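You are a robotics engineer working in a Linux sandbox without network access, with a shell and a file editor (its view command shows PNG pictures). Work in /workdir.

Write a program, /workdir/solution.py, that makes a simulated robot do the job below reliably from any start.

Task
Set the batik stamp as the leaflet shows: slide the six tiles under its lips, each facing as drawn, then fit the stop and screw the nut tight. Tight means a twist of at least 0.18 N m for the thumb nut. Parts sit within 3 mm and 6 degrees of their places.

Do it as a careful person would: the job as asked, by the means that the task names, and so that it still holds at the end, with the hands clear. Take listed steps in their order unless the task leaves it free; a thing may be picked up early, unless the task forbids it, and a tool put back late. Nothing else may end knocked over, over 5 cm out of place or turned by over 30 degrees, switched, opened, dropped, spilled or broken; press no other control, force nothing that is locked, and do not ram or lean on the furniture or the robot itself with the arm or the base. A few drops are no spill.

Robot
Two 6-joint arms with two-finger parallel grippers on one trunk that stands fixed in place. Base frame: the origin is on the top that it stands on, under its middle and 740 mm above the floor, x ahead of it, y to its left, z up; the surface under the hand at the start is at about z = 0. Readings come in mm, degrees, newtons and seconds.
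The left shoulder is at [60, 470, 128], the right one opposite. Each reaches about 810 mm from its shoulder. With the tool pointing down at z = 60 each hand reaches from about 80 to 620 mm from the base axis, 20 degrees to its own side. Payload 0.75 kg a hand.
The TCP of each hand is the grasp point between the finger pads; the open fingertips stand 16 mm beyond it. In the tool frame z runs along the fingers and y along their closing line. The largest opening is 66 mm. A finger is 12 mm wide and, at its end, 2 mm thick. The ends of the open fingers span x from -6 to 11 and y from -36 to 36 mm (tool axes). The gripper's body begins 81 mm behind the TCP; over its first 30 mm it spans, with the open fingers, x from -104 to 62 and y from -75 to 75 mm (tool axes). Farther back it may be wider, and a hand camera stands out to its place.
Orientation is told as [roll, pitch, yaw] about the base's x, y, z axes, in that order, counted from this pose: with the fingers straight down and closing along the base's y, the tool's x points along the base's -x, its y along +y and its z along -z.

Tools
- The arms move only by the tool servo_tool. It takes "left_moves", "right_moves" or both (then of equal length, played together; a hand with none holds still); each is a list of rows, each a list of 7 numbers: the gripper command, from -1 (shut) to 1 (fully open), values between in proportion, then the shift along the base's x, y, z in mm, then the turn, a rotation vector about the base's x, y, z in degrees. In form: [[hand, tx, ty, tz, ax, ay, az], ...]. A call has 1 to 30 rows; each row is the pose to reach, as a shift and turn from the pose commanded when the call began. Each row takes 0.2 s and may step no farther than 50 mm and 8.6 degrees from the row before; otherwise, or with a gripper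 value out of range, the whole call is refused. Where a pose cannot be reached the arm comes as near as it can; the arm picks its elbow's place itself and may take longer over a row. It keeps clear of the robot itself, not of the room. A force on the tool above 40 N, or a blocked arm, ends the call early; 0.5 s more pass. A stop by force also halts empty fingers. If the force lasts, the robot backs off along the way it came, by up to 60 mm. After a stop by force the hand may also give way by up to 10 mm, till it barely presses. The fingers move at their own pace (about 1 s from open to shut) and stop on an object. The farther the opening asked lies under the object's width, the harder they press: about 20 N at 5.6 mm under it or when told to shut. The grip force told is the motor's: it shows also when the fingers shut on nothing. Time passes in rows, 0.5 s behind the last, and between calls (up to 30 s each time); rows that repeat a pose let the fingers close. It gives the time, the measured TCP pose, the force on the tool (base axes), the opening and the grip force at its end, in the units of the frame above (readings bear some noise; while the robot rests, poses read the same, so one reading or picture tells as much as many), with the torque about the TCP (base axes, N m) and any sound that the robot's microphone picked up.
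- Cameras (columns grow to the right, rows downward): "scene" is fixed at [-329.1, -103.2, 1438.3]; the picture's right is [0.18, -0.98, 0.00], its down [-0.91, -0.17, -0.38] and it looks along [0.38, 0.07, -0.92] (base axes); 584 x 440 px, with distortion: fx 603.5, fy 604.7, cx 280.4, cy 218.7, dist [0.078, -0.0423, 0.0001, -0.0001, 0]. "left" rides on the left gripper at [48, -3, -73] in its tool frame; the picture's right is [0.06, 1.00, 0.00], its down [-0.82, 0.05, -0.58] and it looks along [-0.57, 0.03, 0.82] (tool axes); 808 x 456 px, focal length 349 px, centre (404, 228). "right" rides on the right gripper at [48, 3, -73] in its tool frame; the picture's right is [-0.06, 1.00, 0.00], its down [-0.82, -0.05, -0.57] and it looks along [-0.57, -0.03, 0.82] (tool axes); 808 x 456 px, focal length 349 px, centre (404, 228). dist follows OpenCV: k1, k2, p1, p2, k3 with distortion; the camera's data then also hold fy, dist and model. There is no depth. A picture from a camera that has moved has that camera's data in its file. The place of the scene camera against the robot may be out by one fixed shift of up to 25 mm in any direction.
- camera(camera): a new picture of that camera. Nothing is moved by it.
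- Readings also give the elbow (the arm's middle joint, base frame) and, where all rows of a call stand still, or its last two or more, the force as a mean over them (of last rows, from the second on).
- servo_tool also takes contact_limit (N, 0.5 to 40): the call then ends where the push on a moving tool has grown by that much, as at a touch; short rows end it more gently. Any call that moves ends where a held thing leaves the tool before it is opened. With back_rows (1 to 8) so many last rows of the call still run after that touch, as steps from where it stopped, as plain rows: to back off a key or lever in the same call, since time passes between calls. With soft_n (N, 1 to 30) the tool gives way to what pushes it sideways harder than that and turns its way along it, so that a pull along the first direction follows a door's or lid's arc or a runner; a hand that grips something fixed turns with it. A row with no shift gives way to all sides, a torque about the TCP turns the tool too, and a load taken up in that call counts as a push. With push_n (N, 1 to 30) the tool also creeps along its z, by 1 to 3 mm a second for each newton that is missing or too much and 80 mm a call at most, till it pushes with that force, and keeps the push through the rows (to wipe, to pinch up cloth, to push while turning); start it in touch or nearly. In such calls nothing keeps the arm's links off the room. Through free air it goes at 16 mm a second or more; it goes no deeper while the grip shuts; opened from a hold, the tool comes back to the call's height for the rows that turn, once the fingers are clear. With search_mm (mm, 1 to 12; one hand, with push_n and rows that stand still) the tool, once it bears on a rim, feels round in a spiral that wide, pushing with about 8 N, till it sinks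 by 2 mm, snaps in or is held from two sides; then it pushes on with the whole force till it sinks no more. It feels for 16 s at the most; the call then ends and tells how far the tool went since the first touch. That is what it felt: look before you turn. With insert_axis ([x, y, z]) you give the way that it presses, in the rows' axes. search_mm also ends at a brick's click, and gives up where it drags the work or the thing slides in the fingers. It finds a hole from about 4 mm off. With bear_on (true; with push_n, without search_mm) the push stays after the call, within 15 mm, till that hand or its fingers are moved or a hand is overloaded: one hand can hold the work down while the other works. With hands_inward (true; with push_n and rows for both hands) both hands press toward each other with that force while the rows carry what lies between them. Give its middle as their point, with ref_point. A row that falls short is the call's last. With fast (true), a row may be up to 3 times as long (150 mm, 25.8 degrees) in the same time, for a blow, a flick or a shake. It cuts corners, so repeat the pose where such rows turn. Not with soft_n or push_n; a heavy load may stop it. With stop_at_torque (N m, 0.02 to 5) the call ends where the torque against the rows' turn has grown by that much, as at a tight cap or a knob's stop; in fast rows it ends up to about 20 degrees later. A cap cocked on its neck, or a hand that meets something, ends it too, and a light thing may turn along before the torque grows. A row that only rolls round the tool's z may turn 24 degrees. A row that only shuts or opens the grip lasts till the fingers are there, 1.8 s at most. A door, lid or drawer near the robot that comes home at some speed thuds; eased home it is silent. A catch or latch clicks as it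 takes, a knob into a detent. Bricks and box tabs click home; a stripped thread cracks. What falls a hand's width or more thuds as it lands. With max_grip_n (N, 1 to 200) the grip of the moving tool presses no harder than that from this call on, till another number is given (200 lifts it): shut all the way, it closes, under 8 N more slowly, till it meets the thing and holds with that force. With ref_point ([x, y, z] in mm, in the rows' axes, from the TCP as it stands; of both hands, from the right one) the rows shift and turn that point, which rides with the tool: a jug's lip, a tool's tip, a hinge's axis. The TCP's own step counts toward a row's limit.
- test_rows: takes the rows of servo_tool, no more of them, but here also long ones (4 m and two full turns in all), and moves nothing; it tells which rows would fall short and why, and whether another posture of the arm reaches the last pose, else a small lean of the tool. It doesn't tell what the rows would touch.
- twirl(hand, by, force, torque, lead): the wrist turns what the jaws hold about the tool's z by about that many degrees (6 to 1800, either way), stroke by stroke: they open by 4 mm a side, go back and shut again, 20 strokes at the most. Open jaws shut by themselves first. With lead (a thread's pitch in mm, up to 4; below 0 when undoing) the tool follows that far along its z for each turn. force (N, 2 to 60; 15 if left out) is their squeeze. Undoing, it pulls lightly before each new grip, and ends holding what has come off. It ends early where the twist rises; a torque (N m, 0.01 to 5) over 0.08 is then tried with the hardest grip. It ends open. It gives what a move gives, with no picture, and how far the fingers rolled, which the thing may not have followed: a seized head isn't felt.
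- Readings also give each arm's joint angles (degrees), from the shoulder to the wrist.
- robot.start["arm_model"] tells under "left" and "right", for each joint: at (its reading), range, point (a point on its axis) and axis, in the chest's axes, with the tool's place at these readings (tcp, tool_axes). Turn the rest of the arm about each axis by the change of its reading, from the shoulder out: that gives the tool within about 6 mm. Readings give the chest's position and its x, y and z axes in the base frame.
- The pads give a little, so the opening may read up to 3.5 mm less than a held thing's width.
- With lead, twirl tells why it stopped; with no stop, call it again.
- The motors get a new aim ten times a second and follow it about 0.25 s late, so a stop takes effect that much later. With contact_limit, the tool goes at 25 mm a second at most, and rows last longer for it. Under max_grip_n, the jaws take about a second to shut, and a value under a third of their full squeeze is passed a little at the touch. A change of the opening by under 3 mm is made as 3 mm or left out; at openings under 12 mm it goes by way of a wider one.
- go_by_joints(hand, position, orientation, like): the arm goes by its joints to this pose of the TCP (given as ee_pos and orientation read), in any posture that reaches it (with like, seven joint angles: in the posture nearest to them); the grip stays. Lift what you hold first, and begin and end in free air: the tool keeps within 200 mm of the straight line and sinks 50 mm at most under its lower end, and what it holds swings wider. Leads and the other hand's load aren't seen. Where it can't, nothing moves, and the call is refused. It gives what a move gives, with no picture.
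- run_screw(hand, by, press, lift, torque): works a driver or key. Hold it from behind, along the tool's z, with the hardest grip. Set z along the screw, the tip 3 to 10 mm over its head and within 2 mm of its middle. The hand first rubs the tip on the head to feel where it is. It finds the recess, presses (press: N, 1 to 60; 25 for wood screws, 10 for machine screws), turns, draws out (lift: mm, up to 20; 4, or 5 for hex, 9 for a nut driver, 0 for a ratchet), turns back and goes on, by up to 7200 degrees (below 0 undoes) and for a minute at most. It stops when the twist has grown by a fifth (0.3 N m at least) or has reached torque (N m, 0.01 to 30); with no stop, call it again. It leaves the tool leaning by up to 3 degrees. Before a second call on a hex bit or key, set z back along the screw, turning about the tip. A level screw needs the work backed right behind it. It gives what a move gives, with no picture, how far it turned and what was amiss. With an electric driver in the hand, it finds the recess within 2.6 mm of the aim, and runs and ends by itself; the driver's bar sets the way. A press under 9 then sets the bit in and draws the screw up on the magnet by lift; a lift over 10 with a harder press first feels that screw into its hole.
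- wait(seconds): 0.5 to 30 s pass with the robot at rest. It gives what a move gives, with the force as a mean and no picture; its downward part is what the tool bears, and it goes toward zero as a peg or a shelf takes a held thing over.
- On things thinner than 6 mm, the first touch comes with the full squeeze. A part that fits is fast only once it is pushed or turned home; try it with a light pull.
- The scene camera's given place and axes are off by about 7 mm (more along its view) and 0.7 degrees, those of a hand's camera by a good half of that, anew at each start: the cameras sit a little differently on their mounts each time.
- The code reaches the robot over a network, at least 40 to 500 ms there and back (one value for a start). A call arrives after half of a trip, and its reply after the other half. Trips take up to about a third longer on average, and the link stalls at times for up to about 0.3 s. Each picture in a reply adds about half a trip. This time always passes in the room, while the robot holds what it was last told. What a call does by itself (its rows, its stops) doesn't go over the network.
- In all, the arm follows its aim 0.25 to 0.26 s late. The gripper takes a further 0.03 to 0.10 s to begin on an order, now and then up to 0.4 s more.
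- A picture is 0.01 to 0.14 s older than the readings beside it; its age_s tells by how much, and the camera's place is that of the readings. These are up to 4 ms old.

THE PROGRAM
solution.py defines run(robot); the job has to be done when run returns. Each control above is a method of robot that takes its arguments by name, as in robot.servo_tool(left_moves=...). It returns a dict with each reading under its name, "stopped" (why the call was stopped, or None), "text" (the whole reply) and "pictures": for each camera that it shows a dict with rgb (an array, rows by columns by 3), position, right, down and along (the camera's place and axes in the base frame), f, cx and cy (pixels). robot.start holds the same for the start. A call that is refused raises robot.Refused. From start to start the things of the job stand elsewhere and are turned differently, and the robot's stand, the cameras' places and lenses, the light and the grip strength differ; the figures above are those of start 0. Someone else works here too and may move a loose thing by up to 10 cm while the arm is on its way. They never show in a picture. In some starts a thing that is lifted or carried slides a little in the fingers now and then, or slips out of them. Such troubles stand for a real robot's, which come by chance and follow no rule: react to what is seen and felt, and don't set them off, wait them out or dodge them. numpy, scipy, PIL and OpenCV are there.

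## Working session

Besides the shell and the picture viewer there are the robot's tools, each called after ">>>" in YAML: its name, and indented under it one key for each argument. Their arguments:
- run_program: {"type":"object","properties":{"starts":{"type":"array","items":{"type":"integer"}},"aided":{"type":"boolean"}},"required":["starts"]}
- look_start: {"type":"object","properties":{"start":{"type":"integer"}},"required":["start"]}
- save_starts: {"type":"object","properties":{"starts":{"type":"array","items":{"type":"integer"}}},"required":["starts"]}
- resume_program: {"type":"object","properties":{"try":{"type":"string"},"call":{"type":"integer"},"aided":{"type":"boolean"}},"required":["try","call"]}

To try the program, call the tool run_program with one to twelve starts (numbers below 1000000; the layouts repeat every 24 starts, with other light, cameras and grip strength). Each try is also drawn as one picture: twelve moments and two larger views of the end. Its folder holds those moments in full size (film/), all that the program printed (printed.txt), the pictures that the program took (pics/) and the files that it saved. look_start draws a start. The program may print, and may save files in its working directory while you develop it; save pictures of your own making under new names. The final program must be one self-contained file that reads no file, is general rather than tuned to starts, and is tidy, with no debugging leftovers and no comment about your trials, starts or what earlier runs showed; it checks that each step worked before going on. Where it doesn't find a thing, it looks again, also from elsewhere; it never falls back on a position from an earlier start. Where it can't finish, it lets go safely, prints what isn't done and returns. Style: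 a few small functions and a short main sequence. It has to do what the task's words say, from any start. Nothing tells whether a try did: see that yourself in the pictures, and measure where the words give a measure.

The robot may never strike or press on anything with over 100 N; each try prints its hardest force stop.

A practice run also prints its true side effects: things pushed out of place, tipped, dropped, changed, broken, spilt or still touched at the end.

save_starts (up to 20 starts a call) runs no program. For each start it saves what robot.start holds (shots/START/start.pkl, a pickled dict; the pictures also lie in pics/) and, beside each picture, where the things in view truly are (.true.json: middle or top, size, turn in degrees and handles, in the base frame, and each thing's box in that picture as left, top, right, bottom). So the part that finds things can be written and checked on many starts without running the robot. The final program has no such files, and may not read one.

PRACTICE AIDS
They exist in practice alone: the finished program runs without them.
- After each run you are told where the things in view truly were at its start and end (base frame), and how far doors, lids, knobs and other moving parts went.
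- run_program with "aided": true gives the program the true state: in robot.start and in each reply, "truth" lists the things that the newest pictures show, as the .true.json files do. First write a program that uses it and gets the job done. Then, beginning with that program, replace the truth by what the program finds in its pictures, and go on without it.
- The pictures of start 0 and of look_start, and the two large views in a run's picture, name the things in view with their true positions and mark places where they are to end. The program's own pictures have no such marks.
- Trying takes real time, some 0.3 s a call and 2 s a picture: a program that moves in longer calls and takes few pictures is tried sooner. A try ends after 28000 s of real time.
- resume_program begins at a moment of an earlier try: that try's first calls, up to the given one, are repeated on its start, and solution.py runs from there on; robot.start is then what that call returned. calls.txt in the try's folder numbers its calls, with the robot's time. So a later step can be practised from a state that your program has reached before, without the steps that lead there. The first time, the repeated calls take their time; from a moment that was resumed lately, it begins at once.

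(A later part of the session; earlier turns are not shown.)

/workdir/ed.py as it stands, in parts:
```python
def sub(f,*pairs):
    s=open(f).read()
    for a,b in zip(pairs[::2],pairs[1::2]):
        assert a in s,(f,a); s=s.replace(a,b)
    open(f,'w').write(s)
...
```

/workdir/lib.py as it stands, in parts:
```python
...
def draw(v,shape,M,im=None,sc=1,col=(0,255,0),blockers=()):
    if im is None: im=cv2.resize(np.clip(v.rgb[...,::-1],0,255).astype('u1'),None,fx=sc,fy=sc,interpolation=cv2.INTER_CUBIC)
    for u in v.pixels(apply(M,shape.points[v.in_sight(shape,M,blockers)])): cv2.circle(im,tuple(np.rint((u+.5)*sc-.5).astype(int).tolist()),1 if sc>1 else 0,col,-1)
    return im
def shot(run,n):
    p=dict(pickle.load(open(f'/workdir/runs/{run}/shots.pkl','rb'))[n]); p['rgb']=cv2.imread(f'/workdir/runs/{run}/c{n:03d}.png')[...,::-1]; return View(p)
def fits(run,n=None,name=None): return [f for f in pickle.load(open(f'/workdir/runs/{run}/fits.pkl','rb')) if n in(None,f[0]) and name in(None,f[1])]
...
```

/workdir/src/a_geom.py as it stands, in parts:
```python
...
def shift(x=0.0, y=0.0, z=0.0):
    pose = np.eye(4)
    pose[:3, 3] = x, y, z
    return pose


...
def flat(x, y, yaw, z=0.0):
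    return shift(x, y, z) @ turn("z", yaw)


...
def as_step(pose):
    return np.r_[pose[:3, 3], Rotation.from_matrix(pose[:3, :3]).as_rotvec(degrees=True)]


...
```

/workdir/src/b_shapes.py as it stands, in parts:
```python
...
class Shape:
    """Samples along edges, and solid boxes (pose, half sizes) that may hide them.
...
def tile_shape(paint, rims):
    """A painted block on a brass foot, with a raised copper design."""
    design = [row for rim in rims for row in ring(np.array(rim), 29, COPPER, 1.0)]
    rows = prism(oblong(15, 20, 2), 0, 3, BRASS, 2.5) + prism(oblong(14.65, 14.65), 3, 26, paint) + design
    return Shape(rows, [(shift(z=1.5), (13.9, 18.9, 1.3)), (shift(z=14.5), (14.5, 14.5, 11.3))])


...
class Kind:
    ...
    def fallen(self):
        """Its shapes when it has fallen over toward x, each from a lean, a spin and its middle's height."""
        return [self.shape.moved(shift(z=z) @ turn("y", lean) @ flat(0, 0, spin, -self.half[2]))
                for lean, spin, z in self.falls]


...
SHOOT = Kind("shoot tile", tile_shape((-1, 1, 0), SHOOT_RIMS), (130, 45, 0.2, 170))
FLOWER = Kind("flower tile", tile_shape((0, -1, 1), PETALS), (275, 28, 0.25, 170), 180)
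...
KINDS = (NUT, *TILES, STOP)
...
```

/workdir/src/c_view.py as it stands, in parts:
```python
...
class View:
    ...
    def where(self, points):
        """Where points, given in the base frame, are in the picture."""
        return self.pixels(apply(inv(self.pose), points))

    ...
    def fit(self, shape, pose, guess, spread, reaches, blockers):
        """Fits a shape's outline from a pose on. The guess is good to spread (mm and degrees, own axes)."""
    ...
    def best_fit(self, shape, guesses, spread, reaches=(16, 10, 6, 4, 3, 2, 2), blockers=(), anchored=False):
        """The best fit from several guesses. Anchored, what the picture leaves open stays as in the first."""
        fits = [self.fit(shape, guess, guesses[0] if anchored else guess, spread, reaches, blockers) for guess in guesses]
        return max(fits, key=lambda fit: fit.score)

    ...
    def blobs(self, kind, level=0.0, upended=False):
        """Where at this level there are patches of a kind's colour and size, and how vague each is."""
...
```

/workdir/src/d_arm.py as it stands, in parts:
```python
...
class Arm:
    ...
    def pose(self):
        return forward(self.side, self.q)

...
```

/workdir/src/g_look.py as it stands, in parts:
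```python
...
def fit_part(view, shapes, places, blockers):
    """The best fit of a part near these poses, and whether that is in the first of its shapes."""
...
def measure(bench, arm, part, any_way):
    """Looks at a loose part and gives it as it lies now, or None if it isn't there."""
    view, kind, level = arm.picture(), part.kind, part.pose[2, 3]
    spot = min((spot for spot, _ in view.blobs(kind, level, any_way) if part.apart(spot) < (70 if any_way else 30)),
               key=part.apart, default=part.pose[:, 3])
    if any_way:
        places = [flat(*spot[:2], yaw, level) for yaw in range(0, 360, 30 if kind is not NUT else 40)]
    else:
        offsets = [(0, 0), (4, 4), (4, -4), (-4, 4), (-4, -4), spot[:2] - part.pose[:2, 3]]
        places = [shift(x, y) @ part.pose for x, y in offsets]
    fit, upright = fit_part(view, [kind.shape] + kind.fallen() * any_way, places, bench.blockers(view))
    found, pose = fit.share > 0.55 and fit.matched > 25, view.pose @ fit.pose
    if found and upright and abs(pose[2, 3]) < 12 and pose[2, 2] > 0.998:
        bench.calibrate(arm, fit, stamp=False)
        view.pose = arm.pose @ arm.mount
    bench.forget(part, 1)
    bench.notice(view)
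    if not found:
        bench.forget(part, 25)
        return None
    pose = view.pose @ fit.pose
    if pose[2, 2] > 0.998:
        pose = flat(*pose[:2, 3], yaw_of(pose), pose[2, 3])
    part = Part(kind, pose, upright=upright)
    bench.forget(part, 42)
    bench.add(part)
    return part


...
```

```bash
cd /workdir && cat lib.py t21.py dev/trace.py resume.py summ.py dev/mishap.py ov.py
```

```text
import glob,pickle,json
exec(''.join(open(f).read() for f in sorted(glob.glob('/workdir/src/[a-y]_*.py'))))
np.set_printoptions(precision=2,suppress=True,linewidth=200,sign=' ',floatmode='fixed')
def rd(r,h):
    T=shift(*r[h+'_ee_pos']); T[:3,:3]=Rotation.from_euler('xyz',r[h+'_orientation'],degrees=True).as_matrix(); return T@DOWN
def draw(v,shape,M,im=None,sc=1,col=(0,255,0),blockers=()):
    if im is None: im=cv2.resize(np.clip(v.rgb[...,::-1],0,255).astype('u1'),None,fx=sc,fy=sc,interpolation=cv2.INTER_CUBIC)
    for u in v.pixels(apply(M,shape.points[v.in_sight(shape,M,blockers)])): cv2.circle(im,tuple(np.rint((u+.5)*sc-.5).astype(int).tolist()),1 if sc>1 else 0,col,-1)
    return im
def shot(run,n):
    p=dict(pickle.load(open(f'/workdir/runs/{run}/shots.pkl','rb'))[n]); p['rgb']=cv2.imread(f'/workdir/runs/{run}/c{n:03d}.png')[...,::-1]; return View(p)
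def fits(run,n=None,name=None): return [f for f in pickle.load(open(f'/workdir/runs/{run}/fits.pkl','rb')) if n in(None,f[0]) and name in(None,f[1])]
class _R:
    def __init__(s): s.start=pickle.load(open('/workdir/shots/0/start.pkl','rb'))
def bench_at(run,k):
    f=f'/workdir/runs/{run}/ckpt{k}.pkl'
    index,calls,d,arms=pickle.load(open(f,'rb')); b=Bench(_R())
    b.state[:]=d.pop('state'); b.parts=[Part(KINDS[p[0]],*p[1:]) for p in d.pop('parts')]; vars(b).update(d)
    for a,s in zip(b.arms,arms): vars(a).update(s); a.kind=None if a.kind is None else KINDS[a.kind]
    return b
# refits the saved fits with the present code
from lib import *
import sys,random,collections,multiprocessing as mp
SH={'stamp':STAMP,'mouth':MOUTH,**{k.name:k.shape for k in KINDS}}
def one(run):
    o=[]; F=[f for f in fits(run) if f[1] in SH]; random.seed(1); last={(f[0],f[1]):f for f in F[::-1]}
    T=[l for l in open(f'runs/{run}/trace.txt') if ' fit ' in l]
    for (n,name),f in random.sample(sorted(last.items(),key=lambda kv:kv[0]),45):
        old=[l for l in T if l.split()[0]==str(n) and name in l][0]; old=float(old.split('<fit')[1].split()[1][:-1])
        v=shot(run,n); g=v.best_fit(SH[name],[f[2]],(4,4,2,.4,.4,1),(4,3,2,2),blockers=f[3])
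        o.append((name,run,n,old,g.share,g.matched,norm(as_step(inv(f[2])@g.pose)[:3])))
    return o
if __name__=='__main__':
    o=sum(mp.Pool(2).map(one,[d[5:] for d in glob.glob('runs/028_*')+glob.glob('runs/023_*')]),[])
    for name in SH:
        A=np.array([x[3:] for x in o if x[0]==name and x[3]>.5]); 
        if len(A): print(name,len(A),'old',np.percentile(A[:,0],[2,20,50]),'new',np.percentile(A[:,1],[2,20,50]),'n',np.percentile(A[:,2],[2,50]),'moved',np.percentile(A[:,3],[50,90,100]))
    for x in sorted(o,key=lambda x:x[4]-x[3])[:6]: print(x)

# ---- development hooks
import pickle as _pk, base64 as _b64
np.set_printoptions(precision=1,suppress=True,linewidth=200,floatmode='fixed')
_log=open('trace.txt','w'); _depth=[0]; _clock=[0.0]; _pics=[0]; _calls=[0]; _G=globals()
_RESUME=_G.get('_RESUME')
def _p(*a): print(f'{_calls[0]:3d} {_clock[0]:5.0f}',' '*_depth[0],*a,file=_log,flush=True)
def _f(x):
    if isinstance(x,np.ndarray): return str(as_step(x)) if x.shape==(4,4) else str(x)
    if isinstance(x,Arm): return x.side
    if isinstance(x,Kind): return x.name
    if isinstance(x,Part): return f'<{x.kind.name} {x.pose[:3,3]} {yaw_of(x.pose):.0f}'+(f' lean{np.degrees(np.arccos(x.pose[2,2])):.0f}' if x.pose[2,2]<.999 else '')+('>' if x.upright else ' FALLEN>')
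    if isinstance(x,Plan): return f'<{x.arm and x.arm.side} g{_f(x.grasp)} to {_f(x.goal)} {x.final} {x.effort:.0f}>'
    if isinstance(x,Fit): return f'<fit {x.matched} {x.share:.2f}>'
    if isinstance(x,(Bench,View)) or callable(x): return ''
    if isinstance(x,float): return f'{x:.1f}'
    return str(x)[:60]
def _wrap(owner,name,before=True,after=None):
    get=owner.get if isinstance(owner,dict) else lambda n: getattr(owner,n,None)
    fn=get(name)
    if fn is None: return
    @functools.wraps(fn)
    def w(*a,**k):
        if before: _p(name,*map(_f,a))
        _depth[0]+=1
        try: r=fn(*a,**k)
        except Exception as e:
            _depth[0]-=1
            if not getattr(e,'_told',0): _p(name,'RAISED',repr(e)); e._told=1
            raise
        _depth[0]-=1
        if after: _p('=',name,after(r,*a))
        return r
    if isinstance(owner,dict): owner[name]=w
    else: setattr(owner,name,w)
class _Proxy:
    def __init__(s,r): s.r=r; s.Refused=r.Refused; s.start=dict(r.start); _RESUME and s.start.update(pictures={h:r.camera(camera=h)['pictures'][h] for h in SHOULDER})
    def __getattr__(s,n):
        def call(**k):
            _calls[0]+=1
            try: out=getattr(s.r,n)(**k)
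            except Exception as e: _p('REFUSED',n,e); raise
            _clock[0]=out.get('clock',_clock[0])
            if n=='camera':
                _pics[0]+=1; pic=out['pictures'][k['camera']]
                cv2.imwrite(f'c{_calls[0]:03d}.png',pic['rgb'][...,::-1]); _shots[_calls[0]]={a:b for a,b in pic.items() if a!='rgb'}
                if 'truth' in out: _shots[_calls[0]]['truth']=out['truth']
                _pk.dump(_shots,open('shots.pkl','wb'))
            else:
                t=[l for l in out['text'].split('\n') if not l.split(':')[0].startswith(('left_','right_','chest','clock'))]
                if n not in('servo_tool','wait') or out['stopped'] or any('sound' in l or 'hear' in l for l in t): _p('TEXT',n,{a:b for a,b in k.items() if 'moves' not in a},' | '.join(t)[:700])
            return out
        return call
_shots={}
_best=View.best_fit; _fits=[]
def best_fit(self,shape,guesses,spread,*a,**k):
    f=_best(self,shape,guesses,spread,*a,**k); name=[n for n,s in [('stamp',STAMP),('mouth',MOUTH),('fingers',FINGERS)]+[(x.name,x.shape) for x in KINDS] if s is shape]
    _p('fit',*name,_f(f),as_step(inv(guesses[0])@f.pose)); _fits.append((_calls[0],name[0] if name else '',f.pose,k.get('blockers',()),self.pose))
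    _pk.dump(_fits,open('fits.pkl','wb')); return f
View.best_fit=best_fit
_move=Arm.move
def move(self,*stops,**k):
    d=stops[-1]-[self.q,*stops][-2]; _move(self,*stops,**k)
    with np.printoptions(precision=2): _p('move',len(stops),d,'short',stops[-1]-self.q,'play',self.play)
Arm.move=move
_F=lambda arm: f"F{np.array(arm.reply[arm.side+'_force'])} gap {arm.gap}"
_wrap(Arm,'settle',False,lambda r,s,g,*a:f'{r} {as_step(inv(g)@s.pose@(np.eye(4) if s.held is None else s.held))}')
_wrap(Arm,'set_gap',False,lambda r,s,*a:_F(s))
for _n in 'set_tile fit_stop screw_nut regrip put_down let_go sweep hover_over lower_into recover slide_in tighten look_for_dropped'.split(): _wrap(_G,_n)
_wrap(_G,'survey',True,lambda r,b:f'{b.state} '+' '.join(map(_f,b.parts)))
for _n in 'find plan_for pick_up measure'.split(): _wrap(_G,_n,False,lambda r,*a:_f(r))
_wrap(_G,'press_down',False,lambda r,arm,d:f'{d:.1f} {_F(arm)}')
_wrap(_G,'held_in',False,lambda r,s,arm:f'{r} {_F(arm)}')
_wrap(_G,'look_at_held',False,lambda r,arm:_f(turn("y",180)@arm.held))
_wrap(_G,'stamp_in',False,lambda r,b,arm,v:f'held at {as_step(inv(r)@arm.pose@arm.held)}' if arm.kind else '')
_wrap(_G,'stroke',False,lambda r,b,arm:f'{r} q5 {arm.q[5]:.0f}')
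_wrap(Arm,'roll',False,lambda r,arm,a:f'{r} to {a:.0f} at {arm.q[5]:.1f} twist {arm.twist:.2f} {_F(arm)} grip {arm.reply[arm.side+"_finger_force"]}')
_wrap(_G,'on_stud',False,lambda r,v,k,p:'None' if r is None else str(as_step(inv(p)@r)))
# checkpoints: the bench is saved before each step; a resumed run restores it and skips the steps before
_ki=lambda k: KINDS.index(k) if k else None
def _save(b,index):
    d={k:v for k,v in vars(b).items() if k not in('robot','arms','parts')}
    d['parts']=[(_ki(p.kind),p.pose,p.vague) for p in b.parts]
    arms=[{k:(_ki(v) if k=='kind' else v) for k,v in vars(a).items() if k not in('robot','offsets','reply')} for a in b.arms]
    _pk.dump((index,_calls[0],d,arms),open(f'ckpt{index}.pkl','wb'))
def _restore(b,r):
    index,calls,d,arms=r; b.state[:]=d.pop('state'); b.parts=[Part(KINDS[k],p,v) for k,p,v in d.pop('parts')]; vars(b).update(d); _calls[0]+=calls
    for a,s in zip(b.arms,arms): vars(a).update(s); a.kind=None if a.kind is None else KINDS[a.kind]
_stepno=[0]
def _step(name):
    fn=_G[name]
    @functools.wraps(fn)
    def w(b,*a):
        index={'survey':0,'set_tile':1+(b.tiles_set if not _RESUME or _stepno[0]>=_RESUME[0] else _stepno[0]-1),'fit_stop':7,'screw_nut':8}[name]
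        if _RESUME and _stepno[0]<_RESUME[0]:
            _stepno[0]+=1
            if _stepno[0]==_RESUME[0] and _RESUME[2]: _restore(b,_RESUME)
            elif index==0 and not _RESUME[2]: b.tiles_set=6; fn(b,*a)
            return
        if index not in _saved: _saved.add(index); _save(b,index); _p('CKPT',index)
        return fn(b,*a)
    _G[name]=w
_saved=set()
for _n in 'survey set_tile fit_stop screw_nut'.split(): _step(_n)
_run=run
def run(robot): _run(_Proxy(robot))
# resume.py RUN STEP [more dev files]: builds a dev solution that goes on at that checkpoint; prints the call to resume from
import sys,pickle,base64,subprocess
r=pickle.load(open(f'runs/{sys.argv[1]}/ckpt{sys.argv[2]}.pkl','rb'))
open('dev/_resume.py','w').write(f"import pickle,base64\n_RESUME=pickle.loads(base64.b64decode({base64.b64encode(pickle.dumps(r))!r}))\n")
subprocess.run(['python','build.py','dev/_resume.py',*sys.argv[3:],'dev/trace.py']); print('resume at call',r[1])
# summ.py RUNPREFIX: troubles and key numbers per start
import sys,glob,re
for d in sorted(glob.glob(f'/workdir/runs/{sys.argv[1]}_*'),key=lambda d:int(d.split('start')[1])):
    L=open(d+'/trace.txt').read().split('\n'); L=[l for l in L if l]
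    ck=[l.split()[-1] for l in L if 'CKPT' in l]
    tw=[l for l in L if '= roll' in l]; tw=[float(re.search(r'twist (\S+)',l)[1]) for l in tw]
    n=lambda s: sum(s in l for l in L)
    print(d.split('/')[-1],'layout',int(d.split('start')[1])%24,'t',L[-1].split()[1],'ck',ck[-1],'picks',n('pick_up True'),'/',n('pick_up False'),'presses',n('= press_down'),'strokes',n('= stroke'),'twist',max(tw,default=0),'|',open(d+'/printed.txt').read().count('Not done') and 'NOT DONE' or 'ok')
    step=''
    for l in L:
        if 'CKPT' in l: step=l.split()[-1]
        if 'RAISED' in l or 'REFUSED' in l: print('    ',step,re.sub(r'\s+',' ',l.replace('RAISED Failed','').replace('; the commanded pose is now the measured one',''))[:150])

# provoked mishaps (development only)
_MODES=['side','flange','high','stamp','hover','side','flange','high']
_m={'done':False}
def _drop(arm):
    arm.jaw=.45; arm.send([arm.aim]); arm.jaw=-1.; 
    arm.move(arm.posture(shift(z=35)@arm.pose)); arm.kind; print('DROPPED',_m['mode'])
    raise Failed('provoked drop')
_pick=pick_up
def pick_up(bench,part,plan):
    mode=_m.setdefault('mode',_MODES[int(abs(bench.robot.start['left_ee_pos'][0]*10))%len(_MODES)])
    if _m['done'] or bench.tiles_set<1 or mode not in('side','flange','high'): return _pick(bench,part,plan)
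    if mode!='high':
        dist=bench.obstacles(but=[part])
        gs=grasps(part.kind,(0,180) if mode=='side' else (90,270),(32,-32,20,-20))
        p=easiest([Plan(a,g,None,False,effort(a,part.kind,part.pose,g,dist)-abs(g[:2,2]).sum()*60) for a in bench.arms for g in gs])
        if p is NO_PLAN: return _pick(bench,part,plan)
        plan=p
    if not _pick(bench,part,plan): return False
    arm=plan.arm; _m['done']=True
    if mode=='high':
        arm.move(arm.posture(shift(z=90)@arm.pose@turn('y',10)))
    else:
        ax='y' if mode=='side' else 'x'; best=None
        for s in (1,-1):
            lean=shift(z=26)@turn(ax,s*66)@shift(z=-14.5)
            p=easiest(ways_to_put(bench,Part(part.kind,part.pose),arm,inv(arm.held),lean))
            best=easiest([p]+([best] if best else []))
        go(bench,arm,arm.posture(shift(z=30)@best.goal@inv(arm.held))); arm.settle(best.goal,ROUGH)
    _drop(arm)
_bring=bring
def bring(bench,*a):
    r=_bring(bench,*a)
    if not _m['done'] and bench.tiles_set==1 and _m['mode']=='stamp': _m['done']=True; _drop(r[0])
    return r
_pd=press_down
def press_down(arm,d):
    if not _m['done'] and _m.get('n') and _m['mode']=='hover': _m['done']=True; _drop(arm)
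    _pd(arm,d)
_st=set_tile
def set_tile(bench,*a):
    if bench.tiles_set<2: _st(bench,*a); _m['n']=1
def fit_stop(b): pass
def screw_nut(b): pass
# ov.py RUN scale cols calls... : pictures with the last fits of each call drawn in
from lib import *
import sys
run,sc,cols=sys.argv[1],float(sys.argv[2]),int(sys.argv[3]); ims=[]
SH={'stamp':STAMP,'mouth':MOUTH,'fingers':FINGERS,**{k.name:k.shape for k in KINDS}}
for n in map(int,sys.argv[4:]):
    v=shot(run,n); im=np.clip(255*(np.clip(v.rgb[...,::-1],0,255)/255)**.85,0,255).astype('u1').copy()
    last={f[1]:f for f in fits(run,n)}
    for name,f in last.items():
        if name in SH: draw(v,SH[name],f[2],im,col=(0,255,0) if name in('stamp','mouth') else (255,255,0),blockers=f[3])
    im=im[:,130:680]; im=cv2.resize(im,None,fx=sc,fy=sc,interpolation=cv2.INTER_CUBIC); cv2.putText(im,str(n),(5,18),0,.6,(0,0,255),2); ims.append(im)
while len(ims)%cols: ims.append(0*ims[0])
cv2.imwrite('v/a.png',np.vstack([np.hstack(ims[k:k+cols]) for k in range(0,len(ims),cols)]))
```

```bash
cd /workdir && cat t18.py t20.py 2>/dev/null | head -80; grep -n "^ *\(66\|366\|402\) " runs/028_start120/trace.txt | head -30; grep -n "^ *\(141\|74\|117\) " runs/024_start8/trace.txt | head; grep -n "^ *172 " runs/024_start2/trace.txt | head
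```

```text
from lib import *
import time
np.set_printoptions(precision=1,suppress=True)
for run,n in (('024_start8',74),('024_start8',117),('024_start8',141),('024_start2',172)):
    v=shot(run,n); v.pose=fits(run,n)[0][4]
    for s,_ in v.blobs(FLOWER):
        t=time.time()
        f,fl=fit_part(v,FLOWER,[flat(*s[:2],y) for y in range(0,360,30)],[None,*FLOWER.fallen()],())
        print(run,n,s,f.matched,round(f.share,2),as_step(v.pose@f.pose),None if fl is None else as_step(fl),round(time.time()-t,1))
from sim import *
b=mk(2); kind=SHOOT; st=ways_to_set(b,kind,flat(ENTRY,0,0,FLOOR))
part=min([p for p in b.parts if p.kind is kind],key=lambda p:p.apart(SHOULDER[easiest(st).arm.side]))
for _ in range(2):
    p=plan_for(b,part,st); a=p.arm; a.gap=kind.width
    a.read=a.posture(shift(z=HOVER)@part.pose@p.grasp); b.parts.remove(part); a.kind,a.held,a.jaw=kind,inv(p.grasp),-1
    goal=a.posture(shift(z=HOVER if not p.final else 43)@(b.stamp if p.final else np.eye(4))@p.goal@p.grasp)
    print(a.side,a.q,goal); d=b.obstacles()
    load=[apply(a.held @ shift(z=a.kind.half[2]), np.multiply(c, a.kind.half)) for c in itertools.product((-1, 1), repeat=3)]
    for q in between(a.side,a.q,goal,22): print((forward(a.side,q)@a.held)[:3,3],round(room(a,q,30,d,load),1))
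    for q in route(b,a,goal): print('via',q,(forward(a.side,q)@a.held)[:3,3])
    b.parts.append(part); a.kind=a.held=None; part.pose=p.goal
71: 66   106     fit shoot tile <fit 28 0.11> [ 7.5 -5.5  3.0  0.0 -0.1  0.2]
72: 66   106     fit shoot tile <fit 41 0.15> [ 5.5 -0.8  1.0  0.0 -0.0 90.3]
73: 66   106     fit shoot tile <fit 51 0.19> [ 2.4 -0.4  4.5  3.2  5.0 89.7]
74: 66   106     fit shoot tile <fit 63 0.24> [ -0.8 -12.9  15.6 -90.5   4.5  -8.9]
75: 66   106     fit shoot tile <fit 83 0.31> [  7.0  12.0  13.2  90.6   2.8 -16.1]
76: 66   106     fit shoot tile <fit 37 0.23> [  2.8  12.3  27.6  12.7 171.5 -50.4]
77: 66   106     fit shoot tile <fit 37 0.23> [  -2.8  -12.3   27.6  -12.7 -171.5  -50.4]
78: 66   106     fit shoot tile <fit 39 0.24> [ 2.9 -1.9 -0.1  5.9 -0.5  0.4]
79: 66   106    = measure None
612:366   616     fit shoot tile <fit 28 0.12> [   2.0    4.5   -0.9   -0.0    0.0 -110.6]
613:366   616     fit shoot tile <fit 38 0.15> [ 3.0 11.3  0.4  0.1 -0.0  5.7]
614:366   616     fit shoot tile <fit 47 0.18> [ 2.9 11.5 -1.1  1.5 -3.0  6.2]
615:366   616     fit shoot tile <fit 29 0.19> [  -0.0   -7.1   29.9 -179.7   -0.1   -8.9]
616:366   616     fit shoot tile <fit 29 0.19> [  0.0   7.1  29.9 179.7   0.1  -8.9]
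617:366   616     fit shoot tile <fit 25 0.18> [ 10.7   7.3  17.2   3.1 -83.8  16.7]
618:366   616     fit shoot tile <fit 25 0.18> [-10.7  -7.3  17.2  -3.1  83.8  16.7]
619:366   616     fit shoot tile <fit 14 0.10> [ 12.3   4.0   5.2  -0.3   1.6 -96.0]
620:366   616    = measure None
621:366   616    sweep  150 -5
647:402   676     fit shoot tile <fit 28 0.12> [   1.4    5.3   -2.2   -0.0    0.0 -110.1]
648:402   676     fit shoot tile <fit 49 0.19> [ 1.0 12.6  0.7  0.4 -0.0  5.8]
649:402   676     fit shoot tile <fit 46 0.18> [ 1.0 12.2 -0.8  0.8 -1.8  6.1]
650:402   676     fit shoot tile <fit 29 0.19> [   0.0   -7.1   27.9 -179.5    0.3   -9.1]
651:402   676     fit shoot tile <fit 29 0.19> [ -0.0   7.1  27.9 179.5  -0.3  -9.1]
652:402   676     fit shoot tile <fit 34 0.22> [ -7.7   6.9  26.0   3.1 176.9 -29.7]
653:402   676     fit shoot tile <fit 34 0.22> [   7.7   -6.9   26.0   -3.1 -176.9  -29.7]
654:402   676     fit shoot tile <fit 15 0.11> [ 13.9   2.0   4.6  -0.2   1.6 -96.0]
655:402   676    = measure None
656:402   676    sweep  320 10
106: 74   119     fit flower tile <fit 73 0.25> [ -0.8   3.5  -2.8   0.2  -0.2 103.0]
107: 74   119     fit flower tile <fit 73 0.25> [ -0.9   3.5  -2.3   0.6  -0.2 103.1]
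108: 74   119     fit flower tile <fit 98 0.70> [   9.1   -9.8   17.6 -101.8   -9.1    2.1]
109: 74   119     fit flower tile <fit 98 0.70> [ -9.1   9.8  17.6 101.8   9.1   2.1]
110: 74   119     fit flower tile <fit 70 0.44> [ -9.6 -10.0  20.2  -7.0 107.7  -6.5]
111: 74   119     fit flower tile <fit 70 0.44> [   9.6   10.0   20.2    7.0 -107.7   -6.5]
112: 74   119     fit flower tile <fit 48 0.30> [  -0.7   -0.4    3.7   -7.1   -0.6 -102.1]
113: 74   119    = measure <flower tile [  24.5 -307.6   -7.3] 102 lean8 FALLEN90>
114: 74   119   = find <flower tile [  24.5 -307.6   -7.3] 102 lean8 FALLEN90>
115: 74   119   = plan_for <right g[  10.6    0.0   26.1   -0.0 -135.0   -0.0] to [  20.0 -219.5   13.6   54.3  -54.3   77.6] False 24>
290:172   353     fit flower tile <fit 20 0.08> [-0.7 -1.3  0.8 -0.0  0.0 75.7]
291:172   353     fit flower tile <fit 30 0.11> [ 4.4 -5.6 -6.7 -6.4  1.1 82.9]
292:172   353     fit flower tile <fit 49 0.35> [  7.2 -17.0   7.4 -39.3   6.2  -5.4]
293:172   353     fit flower tile <fit 49 0.35> [-7.2 17.0  7.4 39.3 -6.2 -5.4]
294:172   353     fit flower tile <fit 81 0.60> [-15.6  -4.6   4.4   1.3  37.1  -8.3]
295:172   353     fit flower tile <fit 81 0.60> [ 15.6   4.6   4.4  -1.3 -37.1  -8.3]
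296:172   353     fit flower tile <fit 40 0.25> [ -7.1   0.5   2.9   1.0  -8.1 -37.8]
297:172   353    = measure <flower tile [476.8  48.2  -5.8] 38 FALLEN103>
```

```bash
cd /workdir && cat > t18.py <<'EOF'
from lib import *
import time
np.set_printoptions(precision=1,suppress=True)
ims=[]
for run,n,kind in (('024_start8',74,FLOWER),('024_start8',117,FLOWER),('024_start2',172,FLOWER),('028_start120',66,SHOOT),('028_start120',366,SHOOT),('028_start120',402,SHOOT)):
    v=shot(run,n); F=fits(run,n)
    if not F: print('nofit',run,n); continue
    v.pose=F[0][4]; near=(v.pose@F[0][2])[:3,3]
    B=sorted(v.blobs(kind,0,True),key=lambda b:norm(b[0]-near))
    print(run,n,[(b[0],round(b[1])) for b in B],near)
    im=np.clip(v.rgb[...,::-1],0,255).astype('u1').copy()
    for s,_ in B[:1]:
        t=time.time(); shapes=[kind.shape]+kind.fallen(); res={}
        bf=v.best_fit
        def w(shape,*a,**k):
            f=bf(shape,*a,**k); res[id(f)]=shape; print('   ',shapes.index(shape),f.matched,round(f.share,2),end=';'); return f
        v.best_fit=w
        f,up=fit_part(v,shapes,[flat(*s[:2],y) for y in range(0,360,30)],())
        print('\n  ->',shapes.index(res[id(f)]),f.matched,round(f.share,2),as_step(v.pose@f.pose),up,round(time.time()-t,1))
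        u=v.where(s).astype(int); im=draw(v,res[id(f)],f.pose,sc=2,col=(255,255,0)); x,y=np.clip(u*2-200,0,(1616-400,912-400)); ims.append(im[y:y+400,x:x+400])
while len(ims)%3: ims.append(0*ims[0])
cv2.imwrite('v/a.png',np.vstack([np.hstack(ims[k:k+3]) for k in range(0,len(ims),3)]))
EOF
OMP_NUM_THREADS=1 python t18.py
```

```text
024_start8 74 [(array([  23.5, -313.8,   17.4]), 300)] [  22.7 -310.3   -2.8]
    0 74 0.27;    0 211 0.83;
  -> 0 211 0.83 [  21.7 -306.0   -2.5    0.3   -0.0   12.8] True 0.9
024_start8 117 [(array([  24.0, -313.4,   17.4]), 300)] [  22.8 -309.4   -3.3]
    0 73 0.26;    0 218 0.85;
  -> 0 218 0.85 [  21.8 -305.1   -2.7    0.3    0.1   12.9] True 1.1
024_start2 172 [(array([ 477.0,   55.1,   17.4]), 600), (array([ 514.0,  202.9,   17.4]), 600)] [ 476.3   53.8    0.8]
    0 21 0.09;    0 47 0.18;    0 47 0.18;    1 29 0.3;    2 29 0.3;    3 65 0.67;    4 65 0.67;    5 15 0.14;    0 54 0.22;    1 50 0.54;    2 50 0.54;    3 71 0.74;    4 71 0.74;    5 24 0.31;
  -> 3 71 0.74 [476.3  48.0  -5.0  -0.6   1.4  38.7] False 8.1
028_start120 66 [(array([ 389.9,  269.7,   17.4]), 659), (array([ 587.0,   46.0,   17.4]), 564)] [ 144.7  208.0   70.0]
    0 30 0.2;    0 30 0.2;    0 30 0.2;    1 14 0.45;    2 14 0.45;    3 33 0.22;    4 14 0.24;    5 15 0.17;    0 47 0.23;    1 50 0.3;    2 54 0.3;    3 53 0.32;    4 51 0.32;    5 18 0.43;
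  -> 3 53 0.32 [ 388.0  278.6    0.6   14.2  -18.3 -114.7] False 7.3
028_start120 366 [(array([  77.3,  279.5,   17.4]), 600)] [ 74.9 266.1  -0.9]
    0 11 0.06;    0 28 0.14;    0 28 0.14;    1 12 0.17;    2 12 0.17;    3 17 0.21;    4 17 0.21;    5 27 0.43;    0 28 0.14;    1 50 0.22;    2 64 0.29;    3 24 0.33;    4 24 0.33;    5 27 0.44;
  -> 5 27 0.44 [ 76.4 281.2  -4.7   3.0  -3.6  95.8] False 8.0
028_start120 402 [(array([  76.8,  280.1,   17.4]), 600)] [ 76.0 265.9  -2.2]
    0 24 0.12;    0 38 0.16;    0 38 0.16;    1 48 0.21;    2 53 0.22;    3 21 0.24;    4 21 0.24;    5 40 0.44;    0 34 0.18;    1 24 0.27;    2 54 0.23;    3 26 0.26;    4 26 0.26;    5 40 0.47;
  -> 5 40 0.47 [ 76.0 280.2  -4.7   1.5  -1.4  95.9] False 7.9
```

View /workdir/v/a.png

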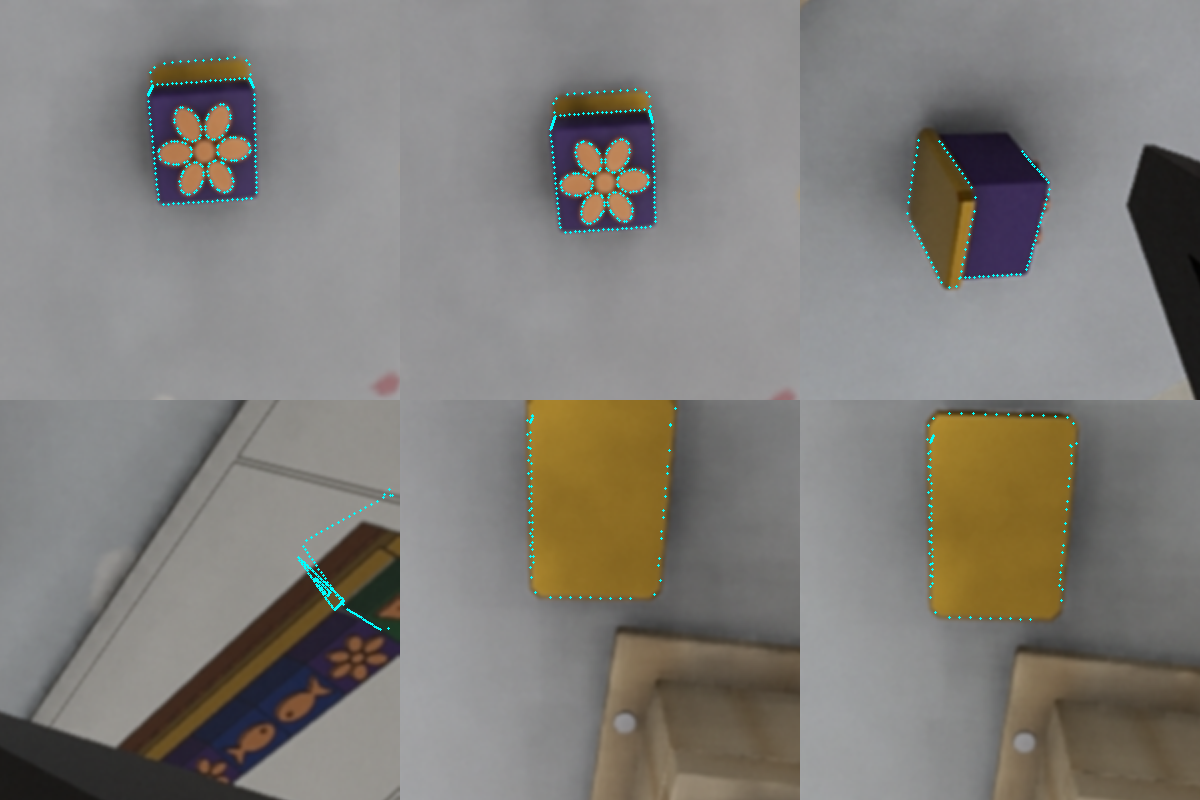

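```bash
cd /workdir && python - <<'EOF'
from ed import *
sub('src/b_shapes.py',"    return Shape(rows, [(shift(z=1.5), (13.9, 18.9, 1.3)), (shift(z=14.5), (14.5, 14.5, 11.3))])",
"    foot = [(shift(z=1.5), half) for half in ((14.95, 17.9, 1.45), (12.9, 19.95, 1.45))]\n    return Shape(rows, [*foot, (shift(z=14.5), (14.5, 14.5, 11.3))])")
EOF
cat ed.py; OMP_NUM_THREADS=1 python t18.py
```

```text
def sub(f,*pairs):
    s=open(f).read()
    for a,b in zip(pairs[::2],pairs[1::2]):
        assert a in s,(f,a); s=s.replace(a,b)
    open(f,'w').write(s)
def tail(f,start,new,end=None):
    s=open(f).read(); a=s.index(start); b=s.index(end,a) if end else len(s); open(f,'w').write(s[:a]+new+s[b:])
024_start8 74 [(array([  23.5, -313.8,   17.4]), 300)] [  22.7 -310.3   -2.8]
    0 74 0.27;    0 211 0.83;
  -> 0 211 0.83 [  21.7 -306.0   -2.5    0.3   -0.0   12.8] True 1.1
024_start8 117 [(array([  24.0, -313.4,   17.4]), 300)] [  22.8 -309.4   -3.3]
    0 73 0.26;    0 218 0.85;
  -> 0 218 0.85 [  21.8 -305.1   -2.7    0.3    0.1   12.9] True 1.0
024_start2 172 [(array([ 477.0,   55.1,   17.4]), 600), (array([ 514.0,  202.9,   17.4]), 600)] [ 476.3   53.8    0.8]
    0 21 0.09;    0 47 0.18;    0 47 0.18;    1 30 0.31;    2 30 0.31;    3 65 0.67;    4 65 0.67;    5 15 0.15;    0 54 0.22;    1 50 0.54;    2 50 0.54;    3 71 0.74;    4 71 0.74;    5 24 0.34;
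  -> 3 71 0.74 [476.3  48.0  -5.0  -0.6   1.4  38.7] False 9.5
028_start120 66 [(array([ 389.9,  269.7,   17.4]), 659), (array([ 587.0,   46.0,   17.4]), 564)] [ 144.7  208.0   70.0]
    0 30 0.2;    0 30 0.2;    0 30 0.2;    1 45 0.28;    2 13 0.41;    3 33 0.22;    4 14 0.24;    5 15 0.17;    0 47 0.23;    1 50 0.3;    2 54 0.3;    3 53 0.32;    4 51 0.32;    5 18 0.43;
  -> 3 53 0.32 [ 388.0  278.6    0.6   14.2  -18.3 -114.7] False 8.6
028_start120 366 [(array([  77.3,  279.5,   17.4]), 600)] [ 74.9 266.1  -0.9]
    0 11 0.06;    0 28 0.14;    0 28 0.14;    1 12 0.17;    2 12 0.17;    3 17 0.28;    4 17 0.28;    5 27 1.0;
  -> 5 27 1.0 [ 76.3 279.7  -4.3   0.0  -0.0  96.0] False 4.8
028_start120 402 [(array([  76.8,  280.1,   17.4]), 600)] [ 76.0 265.9  -2.2]
    0 24 0.12;    0 38 0.16;    0 38 0.16;    1 48 0.21;    2 53 0.22;    3 21 0.3;    4 21 0.3;    5 40 0.98;
  -> 5 40 0.98 [ 76.0 279.4  -5.2   0.0  -0.0  96.0] False 4.9
```

```bash
cd /workdir && cat > t22.py <<'EOF'
# shares of the recorded measure() calls with the present code
from lib import *
import sys,random,re,multiprocessing as mp
K={k.name:k for k in KINDS}
def one(run):
    o=[]; T=[l for l in open(f'runs/{run}/trace.txt') if '= measure <' in l and 'FALLEN' not in l]; F=fits(run)
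    for l in T:
        n=int(l.split()[0]); name=l.split('<')[1].split(' [')[0]; x,y,z=map(float,re.search(r'\[(.*?)\]',l)[1].split()); yaw=float(l.split(']')[1].split()[0].rstrip('>'))
        ff=[f for f in F if f[0]==n and f[1]==name]
        if not ff: continue
        v=shot(run,n); v.pose=ff[0][4]
        g=v.best_fit(K[name].shape,[f[2] for f in ff[:2]],(10,10,6,.5,.5,20),blockers=ff[0][3])
        o.append((name,run,n,g.share,g.matched))
    return o
if __name__=='__main__':
    o=sum(mp.Pool(2).map(one,[d[5:] for d in glob.glob('runs/028_*')+glob.glob('runs/025_*')]),[])
    for name in K:
        A=np.array([x[3:] for x in o if x[0]==name]); print(name,len(A),np.percentile(A[:,0],[0,2,10,20,50]),np.percentile(A[:,1],[0,2,50]))
    for x in sorted(o,key=lambda x:x[3])[:14]: print(x)
EOF
OMP_NUM_THREADS=1 python t22.py
```

```text
nut 46 [ 0.93  0.94  0.96  0.96  0.97] [ 63.00  63.90  66.00]
flower tile 127 [ 0.64  0.70  0.77  0.81  0.87] [ 149.00  177.16  220.00]
shoot tile 192 [ 0.33  0.60  0.66  0.71  0.81] [  25.00  122.46  179.00]
fish tile 124 [ 0.56  0.65  0.72  0.75  0.81] [ 110.00  113.92  155.00]
stop 56 [ 0.66  0.69  0.79  0.87  0.94] [  95.00  101.10  123.00]
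('shoot tile', '025_start96', 286, 0.32894736842105265, 25)
('shoot tile', '028_start122', 76, 0.4831932773109244, 115)
('fish tile', '025_start101', 150, 0.5601851851851852, 121)
('shoot tile', '025_start105', 39, 0.5720930232558139, 123)
('fish tile', '028_start124', 184, 0.5902439024390244, 121)
('shoot tile', '028_start121', 78, 0.5950413223140496, 144)
('shoot tile', '025_start96', 277, 0.5972850678733032, 132)
('shoot tile', '028_start127', 59, 0.6050420168067226, 144)
('shoot tile', '028_start122', 56, 0.6060606060606061, 120)
('shoot tile', '025_start96', 314, 0.6172248803827751, 129)
('shoot tile', '025_start96', 37, 0.625, 125)
('shoot tile', '028_start121', 281, 0.6309523809523809, 159)
('shoot tile', '028_start127', 265, 0.6320754716981132, 134)
('shoot tile', '028_start120', 112, 0.6324324324324324, 117)
```

```bash
cd /workdir && grep -n -B6 -A3 "^286 .*measure" runs/025_start96/trace.txt | cut -c1-200 | head -30; grep -n -B4 -A1 "^ 76 .*measure" runs/028_start122/trace.txt | cut -c1-200; cat zo.py; python zo.py 250 60 560 330 1.5 3 025_start96:286 028_start122:76 025_start101:150 025_start105:39 028_start124:184 028_start121:78
```

```text
540-286   482     fit shoot tile <fit 108 0.55> [ -6.6   4.1   8.4  -6.9   8.9 -92.9]
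541-286   482     fit shoot tile <fit 38 0.38> [  0.4 -12.5  17.0 -73.1 -13.6  -6.9]
542-286   482     fit shoot tile <fit 33 0.40> [ 2.3 -3.1 -4.1  0.2  1.2  0.4]
543-286   482     fit shoot tile <fit 33 0.53> [ 2.5 -1.4 -0.4 -3.7 -5.5 -9.3]
544-286   482     fit shoot tile <fit 33 0.53> [-2.5  1.4 -0.4  3.7  5.5 -9.3]
545-286   482     fit shoot tile <fit 41 0.34> [ 6.5 -2.4 -7.5  1.3 -4.6  1.0]
546:286   482    = measure <shoot tile [130.3 182.2  75.4] -93 lean10>
547-287   486  set_tile  shoot tile 180
548-287   486    sweep  150 -5
549-288   489     move 1 [ 49.03 -18.46 -16.26  -0.79  33.91   1.50] short [ 1.04  0.61 -0.34 -0.39  0.37 -0.00] play [0.39 0.41 0.28 0.40 0.18 0.50]
95- 75   151     TEXT wait {'seconds': 0.5} 
96- 76   151     fit shoot tile <fit 119 0.47> [ 8.8 -3.0 -4.9  0.3 -0.3  1.2]
97- 76   151     fit shoot tile <fit 119 0.47> [ 8.8 -3.0 -4.9  0.3 -0.3  1.2]
98- 76   151     fit shoot tile <fit 189 0.75> [ 9.0 -1.0 -4.1  4.6  0.2 -0.4]
99: 76   151    = measure <shoot tile [465.0  68.2  -0.3] 150>
100- 77   154    move 1 [ 3.10 -1.38  1.76 -5.30 -1.37  3.42] short [ 0.10 -1.33  0.85 -0.12 -0.32  0.37] play [0.20 0.77 0.47 0.17 0.29 0.07]
# zo.py x0 y0 x1 y1 scale cols run:call ... zoomed overlays
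from lib import *
import sys
x0,y0,x1,y1,sc,cols=map(int,sys.argv[1:7]); ims=[]
SH={'stamp':STAMP,'mouth':MOUTH,'fingers':FINGERS,**{k.name:k.shape for k in KINDS}}
for a in sys.argv[7:]:
    run,n=a.split(':'); n=int(n); v=shot(run,n)
    im=cv2.resize(np.clip(255*(np.clip(v.rgb[...,::-1],0,255)/255)**.8,0,255).astype('u1'),None,fx=sc,fy=sc,interpolation=cv2.INTER_CUBIC)
    for name,f in {f[1]:f for f in fits(run,n)}.items():
        if name in SH: draw(v,SH[name],f[2],im,sc,col=(0,255,0) if name in('stamp','mouth') else (255,255,0),blockers=f[3])
    im=im[y0*sc:y1*sc,x0*sc:x1*sc].copy(); cv2.putText(im,a[4:],(5,18),0,.6,(255,0,0),2); ims.append(im)
while len(ims)%cols: ims.append(0*ims[0])
cv2.imwrite('v/a.png',np.vstack([np.hstack(ims[k:k+cols]) for k in range(0,len(ims),cols)]))Traceback (most recent call last):
  File "/workdir/zo.py", line 4, in <module>
    x0,y0,x1,y1,sc,cols=map(int,sys.argv[1:7]); ims=[]
    ^^^^^^^^^^^^^^^^^^^
ValueError: invalid literal for int() with base 10: '1.5'
```

View /workdir/v/a.png

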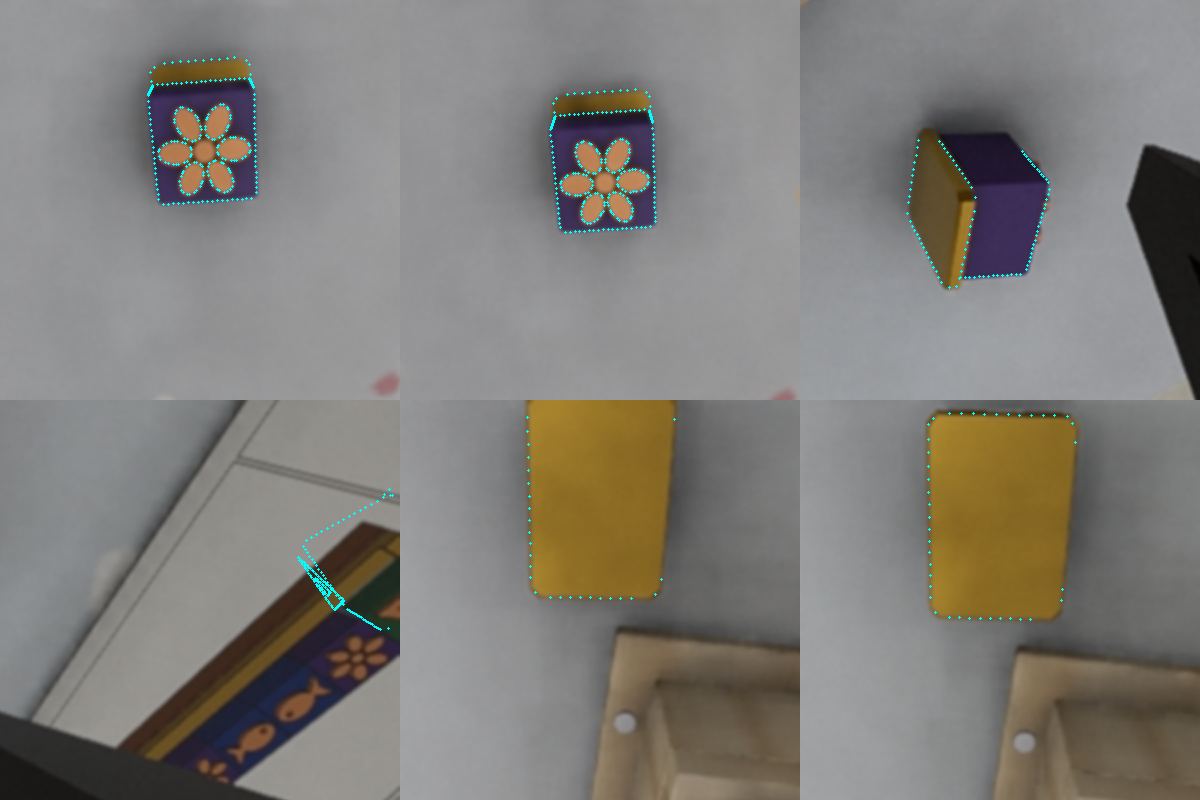

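```bash
cd /workdir && python - <<'EOF'
from ed import *
sub('src/g_look.py',"fit.share > 0.55 and fit.matched > 25, view","fit.share > 0.55 and fit.matched > 22, view")
EOF
python resume.py 028_start120 6; grep -n "RAISED\|CKPT" runs/028_start120/trace.txt | head -20; sed -n 1,3p runs/028_start120/calls.txt; grep -n -A3 "CKPT 6" runs/028_start120/trace.txt
```

```text
resume at call 363
1:  0     0  CKPT 0
43: 49    77  CKPT 1
64: 60    98  set_tile RAISED Failed('the left arm did not get there (stopped in row 6 (left hand): the held thing left the tool; the commanded pose is now the measured one)')
236:162   277  CKPT 2
312:199   335  CKPT 3
379:232   391  CKPT 4
450:272   457  CKPT 5
472:285   482  set_tile RAISED Failed('the left arm did not get there (stopped in row 9 (left hand): the held thing left the tool; the commanded pose is now the measured one)')
608:363   612  CKPT 6
699:461   773   find RAISED Failed('no shoot tile was found')
779:557   922   find RAISED Failed('no shoot tile was found')
859:653  1072   find RAISED Failed('no shoot tile was found')
939:749  1222   find RAISED Failed('no shoot tile was found')
1019:845  1372   find RAISED Failed('no shoot tile was found')
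1099:941  1521   find RAISED Failed('no shoot tile was found')
1179:1037  1670   find RAISED Failed('no shoot tile was found')
1259:1133  1819   find RAISED Failed('no shoot tile was found')
1 2.9 s servo_tool
2 4.5 s servo_tool
3 5.6 s wait
608:363   612  CKPT 6
609-363   612  set_tile  shoot tile 180
610-364   615    move 1 [ -7.38 -39.02  47.20   0.85  -8.09 -11.84] short [-0.43  0.74  0.61 -0.20 -0.37 -0.52] play [0.32 0.33 0.16 0.25 0.10 0.21]
611-365   616     TEXT wait {'seconds': 0.5} 
```

>>> resume_program:
  try: "028_start120"
  call: 363

```text
start 120: the program ran to its end; ended at 1261 s after 331 calls; force stops 0; side effects: none; picture: runs/029_start120/film.png
truly, at the start (base frame, mm): shoot tile middle [65.0, 247.0, 15.0], turned -8.0 degrees; flower tile middle [240.0, 226.0, 15.0], turned -4.0 degrees; fish tile middle [290.0, 484.0, 15.0], turned 5.0 degrees; fish tile middle [128.0, -95.0, 15.0], turned 3.0 degrees; flower tile middle [203.0, 298.0, 15.0], turned 169.0 degrees; shoot tile middle [107.0, 317.0, 15.0], turned -168.0 degrees; end stop middle [359.0, -185.0, 5.0], turned -108.0 degrees; thumb nut middle [274.0, 50.0, 7.0], turned -84.0 degrees; leaflet middle [423.0, 192.0, 133.0], turned -84.0 degrees; stamp back middle [140.0, 100.0, 49.0], turned -90.0 degrees
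truly, at the end (base frame, mm): shoot tile middle [221.0, 378.0, 17.0], turned 163.0 degrees; flower tile middle [140.0, 142.0, 81.0], turned -91.0 degrees; fish tile middle [140.0, 82.0, 81.0], turned 89.0 degrees; fish tile middle [140.0, 112.0, 81.0], turned -91.0 degrees; flower tile middle [140.0, 52.0, 81.0], turned 89.0 degrees; shoot tile middle [140.0, 172.0, 81.0], turned -91.0 degrees; end stop middle [359.0, -185.0, 5.0], turned -108.0 degrees; thumb nut middle [274.0, 50.0, 7.0], turned -84.0 degrees; leaflet middle [423.0, 192.0, 133.0], turned -84.0 degrees; stamp back middle [140.0, 100.0, 49.0], turned -90.0 degrees
Trouble in set_tile: the shoot tile can't be grasped
Trouble in set_tile: the shoot tile can't be grasped
Trouble in set_tile: the shoot tile can't be grasped
Trouble in set_tile: the shoot tile can't be grasped
Trouble in set_tile: the shoot tile can't be grasped
Trouble in set_tile: the left arm did not get there (stopped in row 7 (left hand): the held thing left the tool; the commanded pose is now the measured one)
Trouble in set_tile: the shoot tile can't be grasped
Trouble in set_tile: the shoot tile can't be grasped
Not done: tile 6 (shoot tile), the stop, the nut
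```

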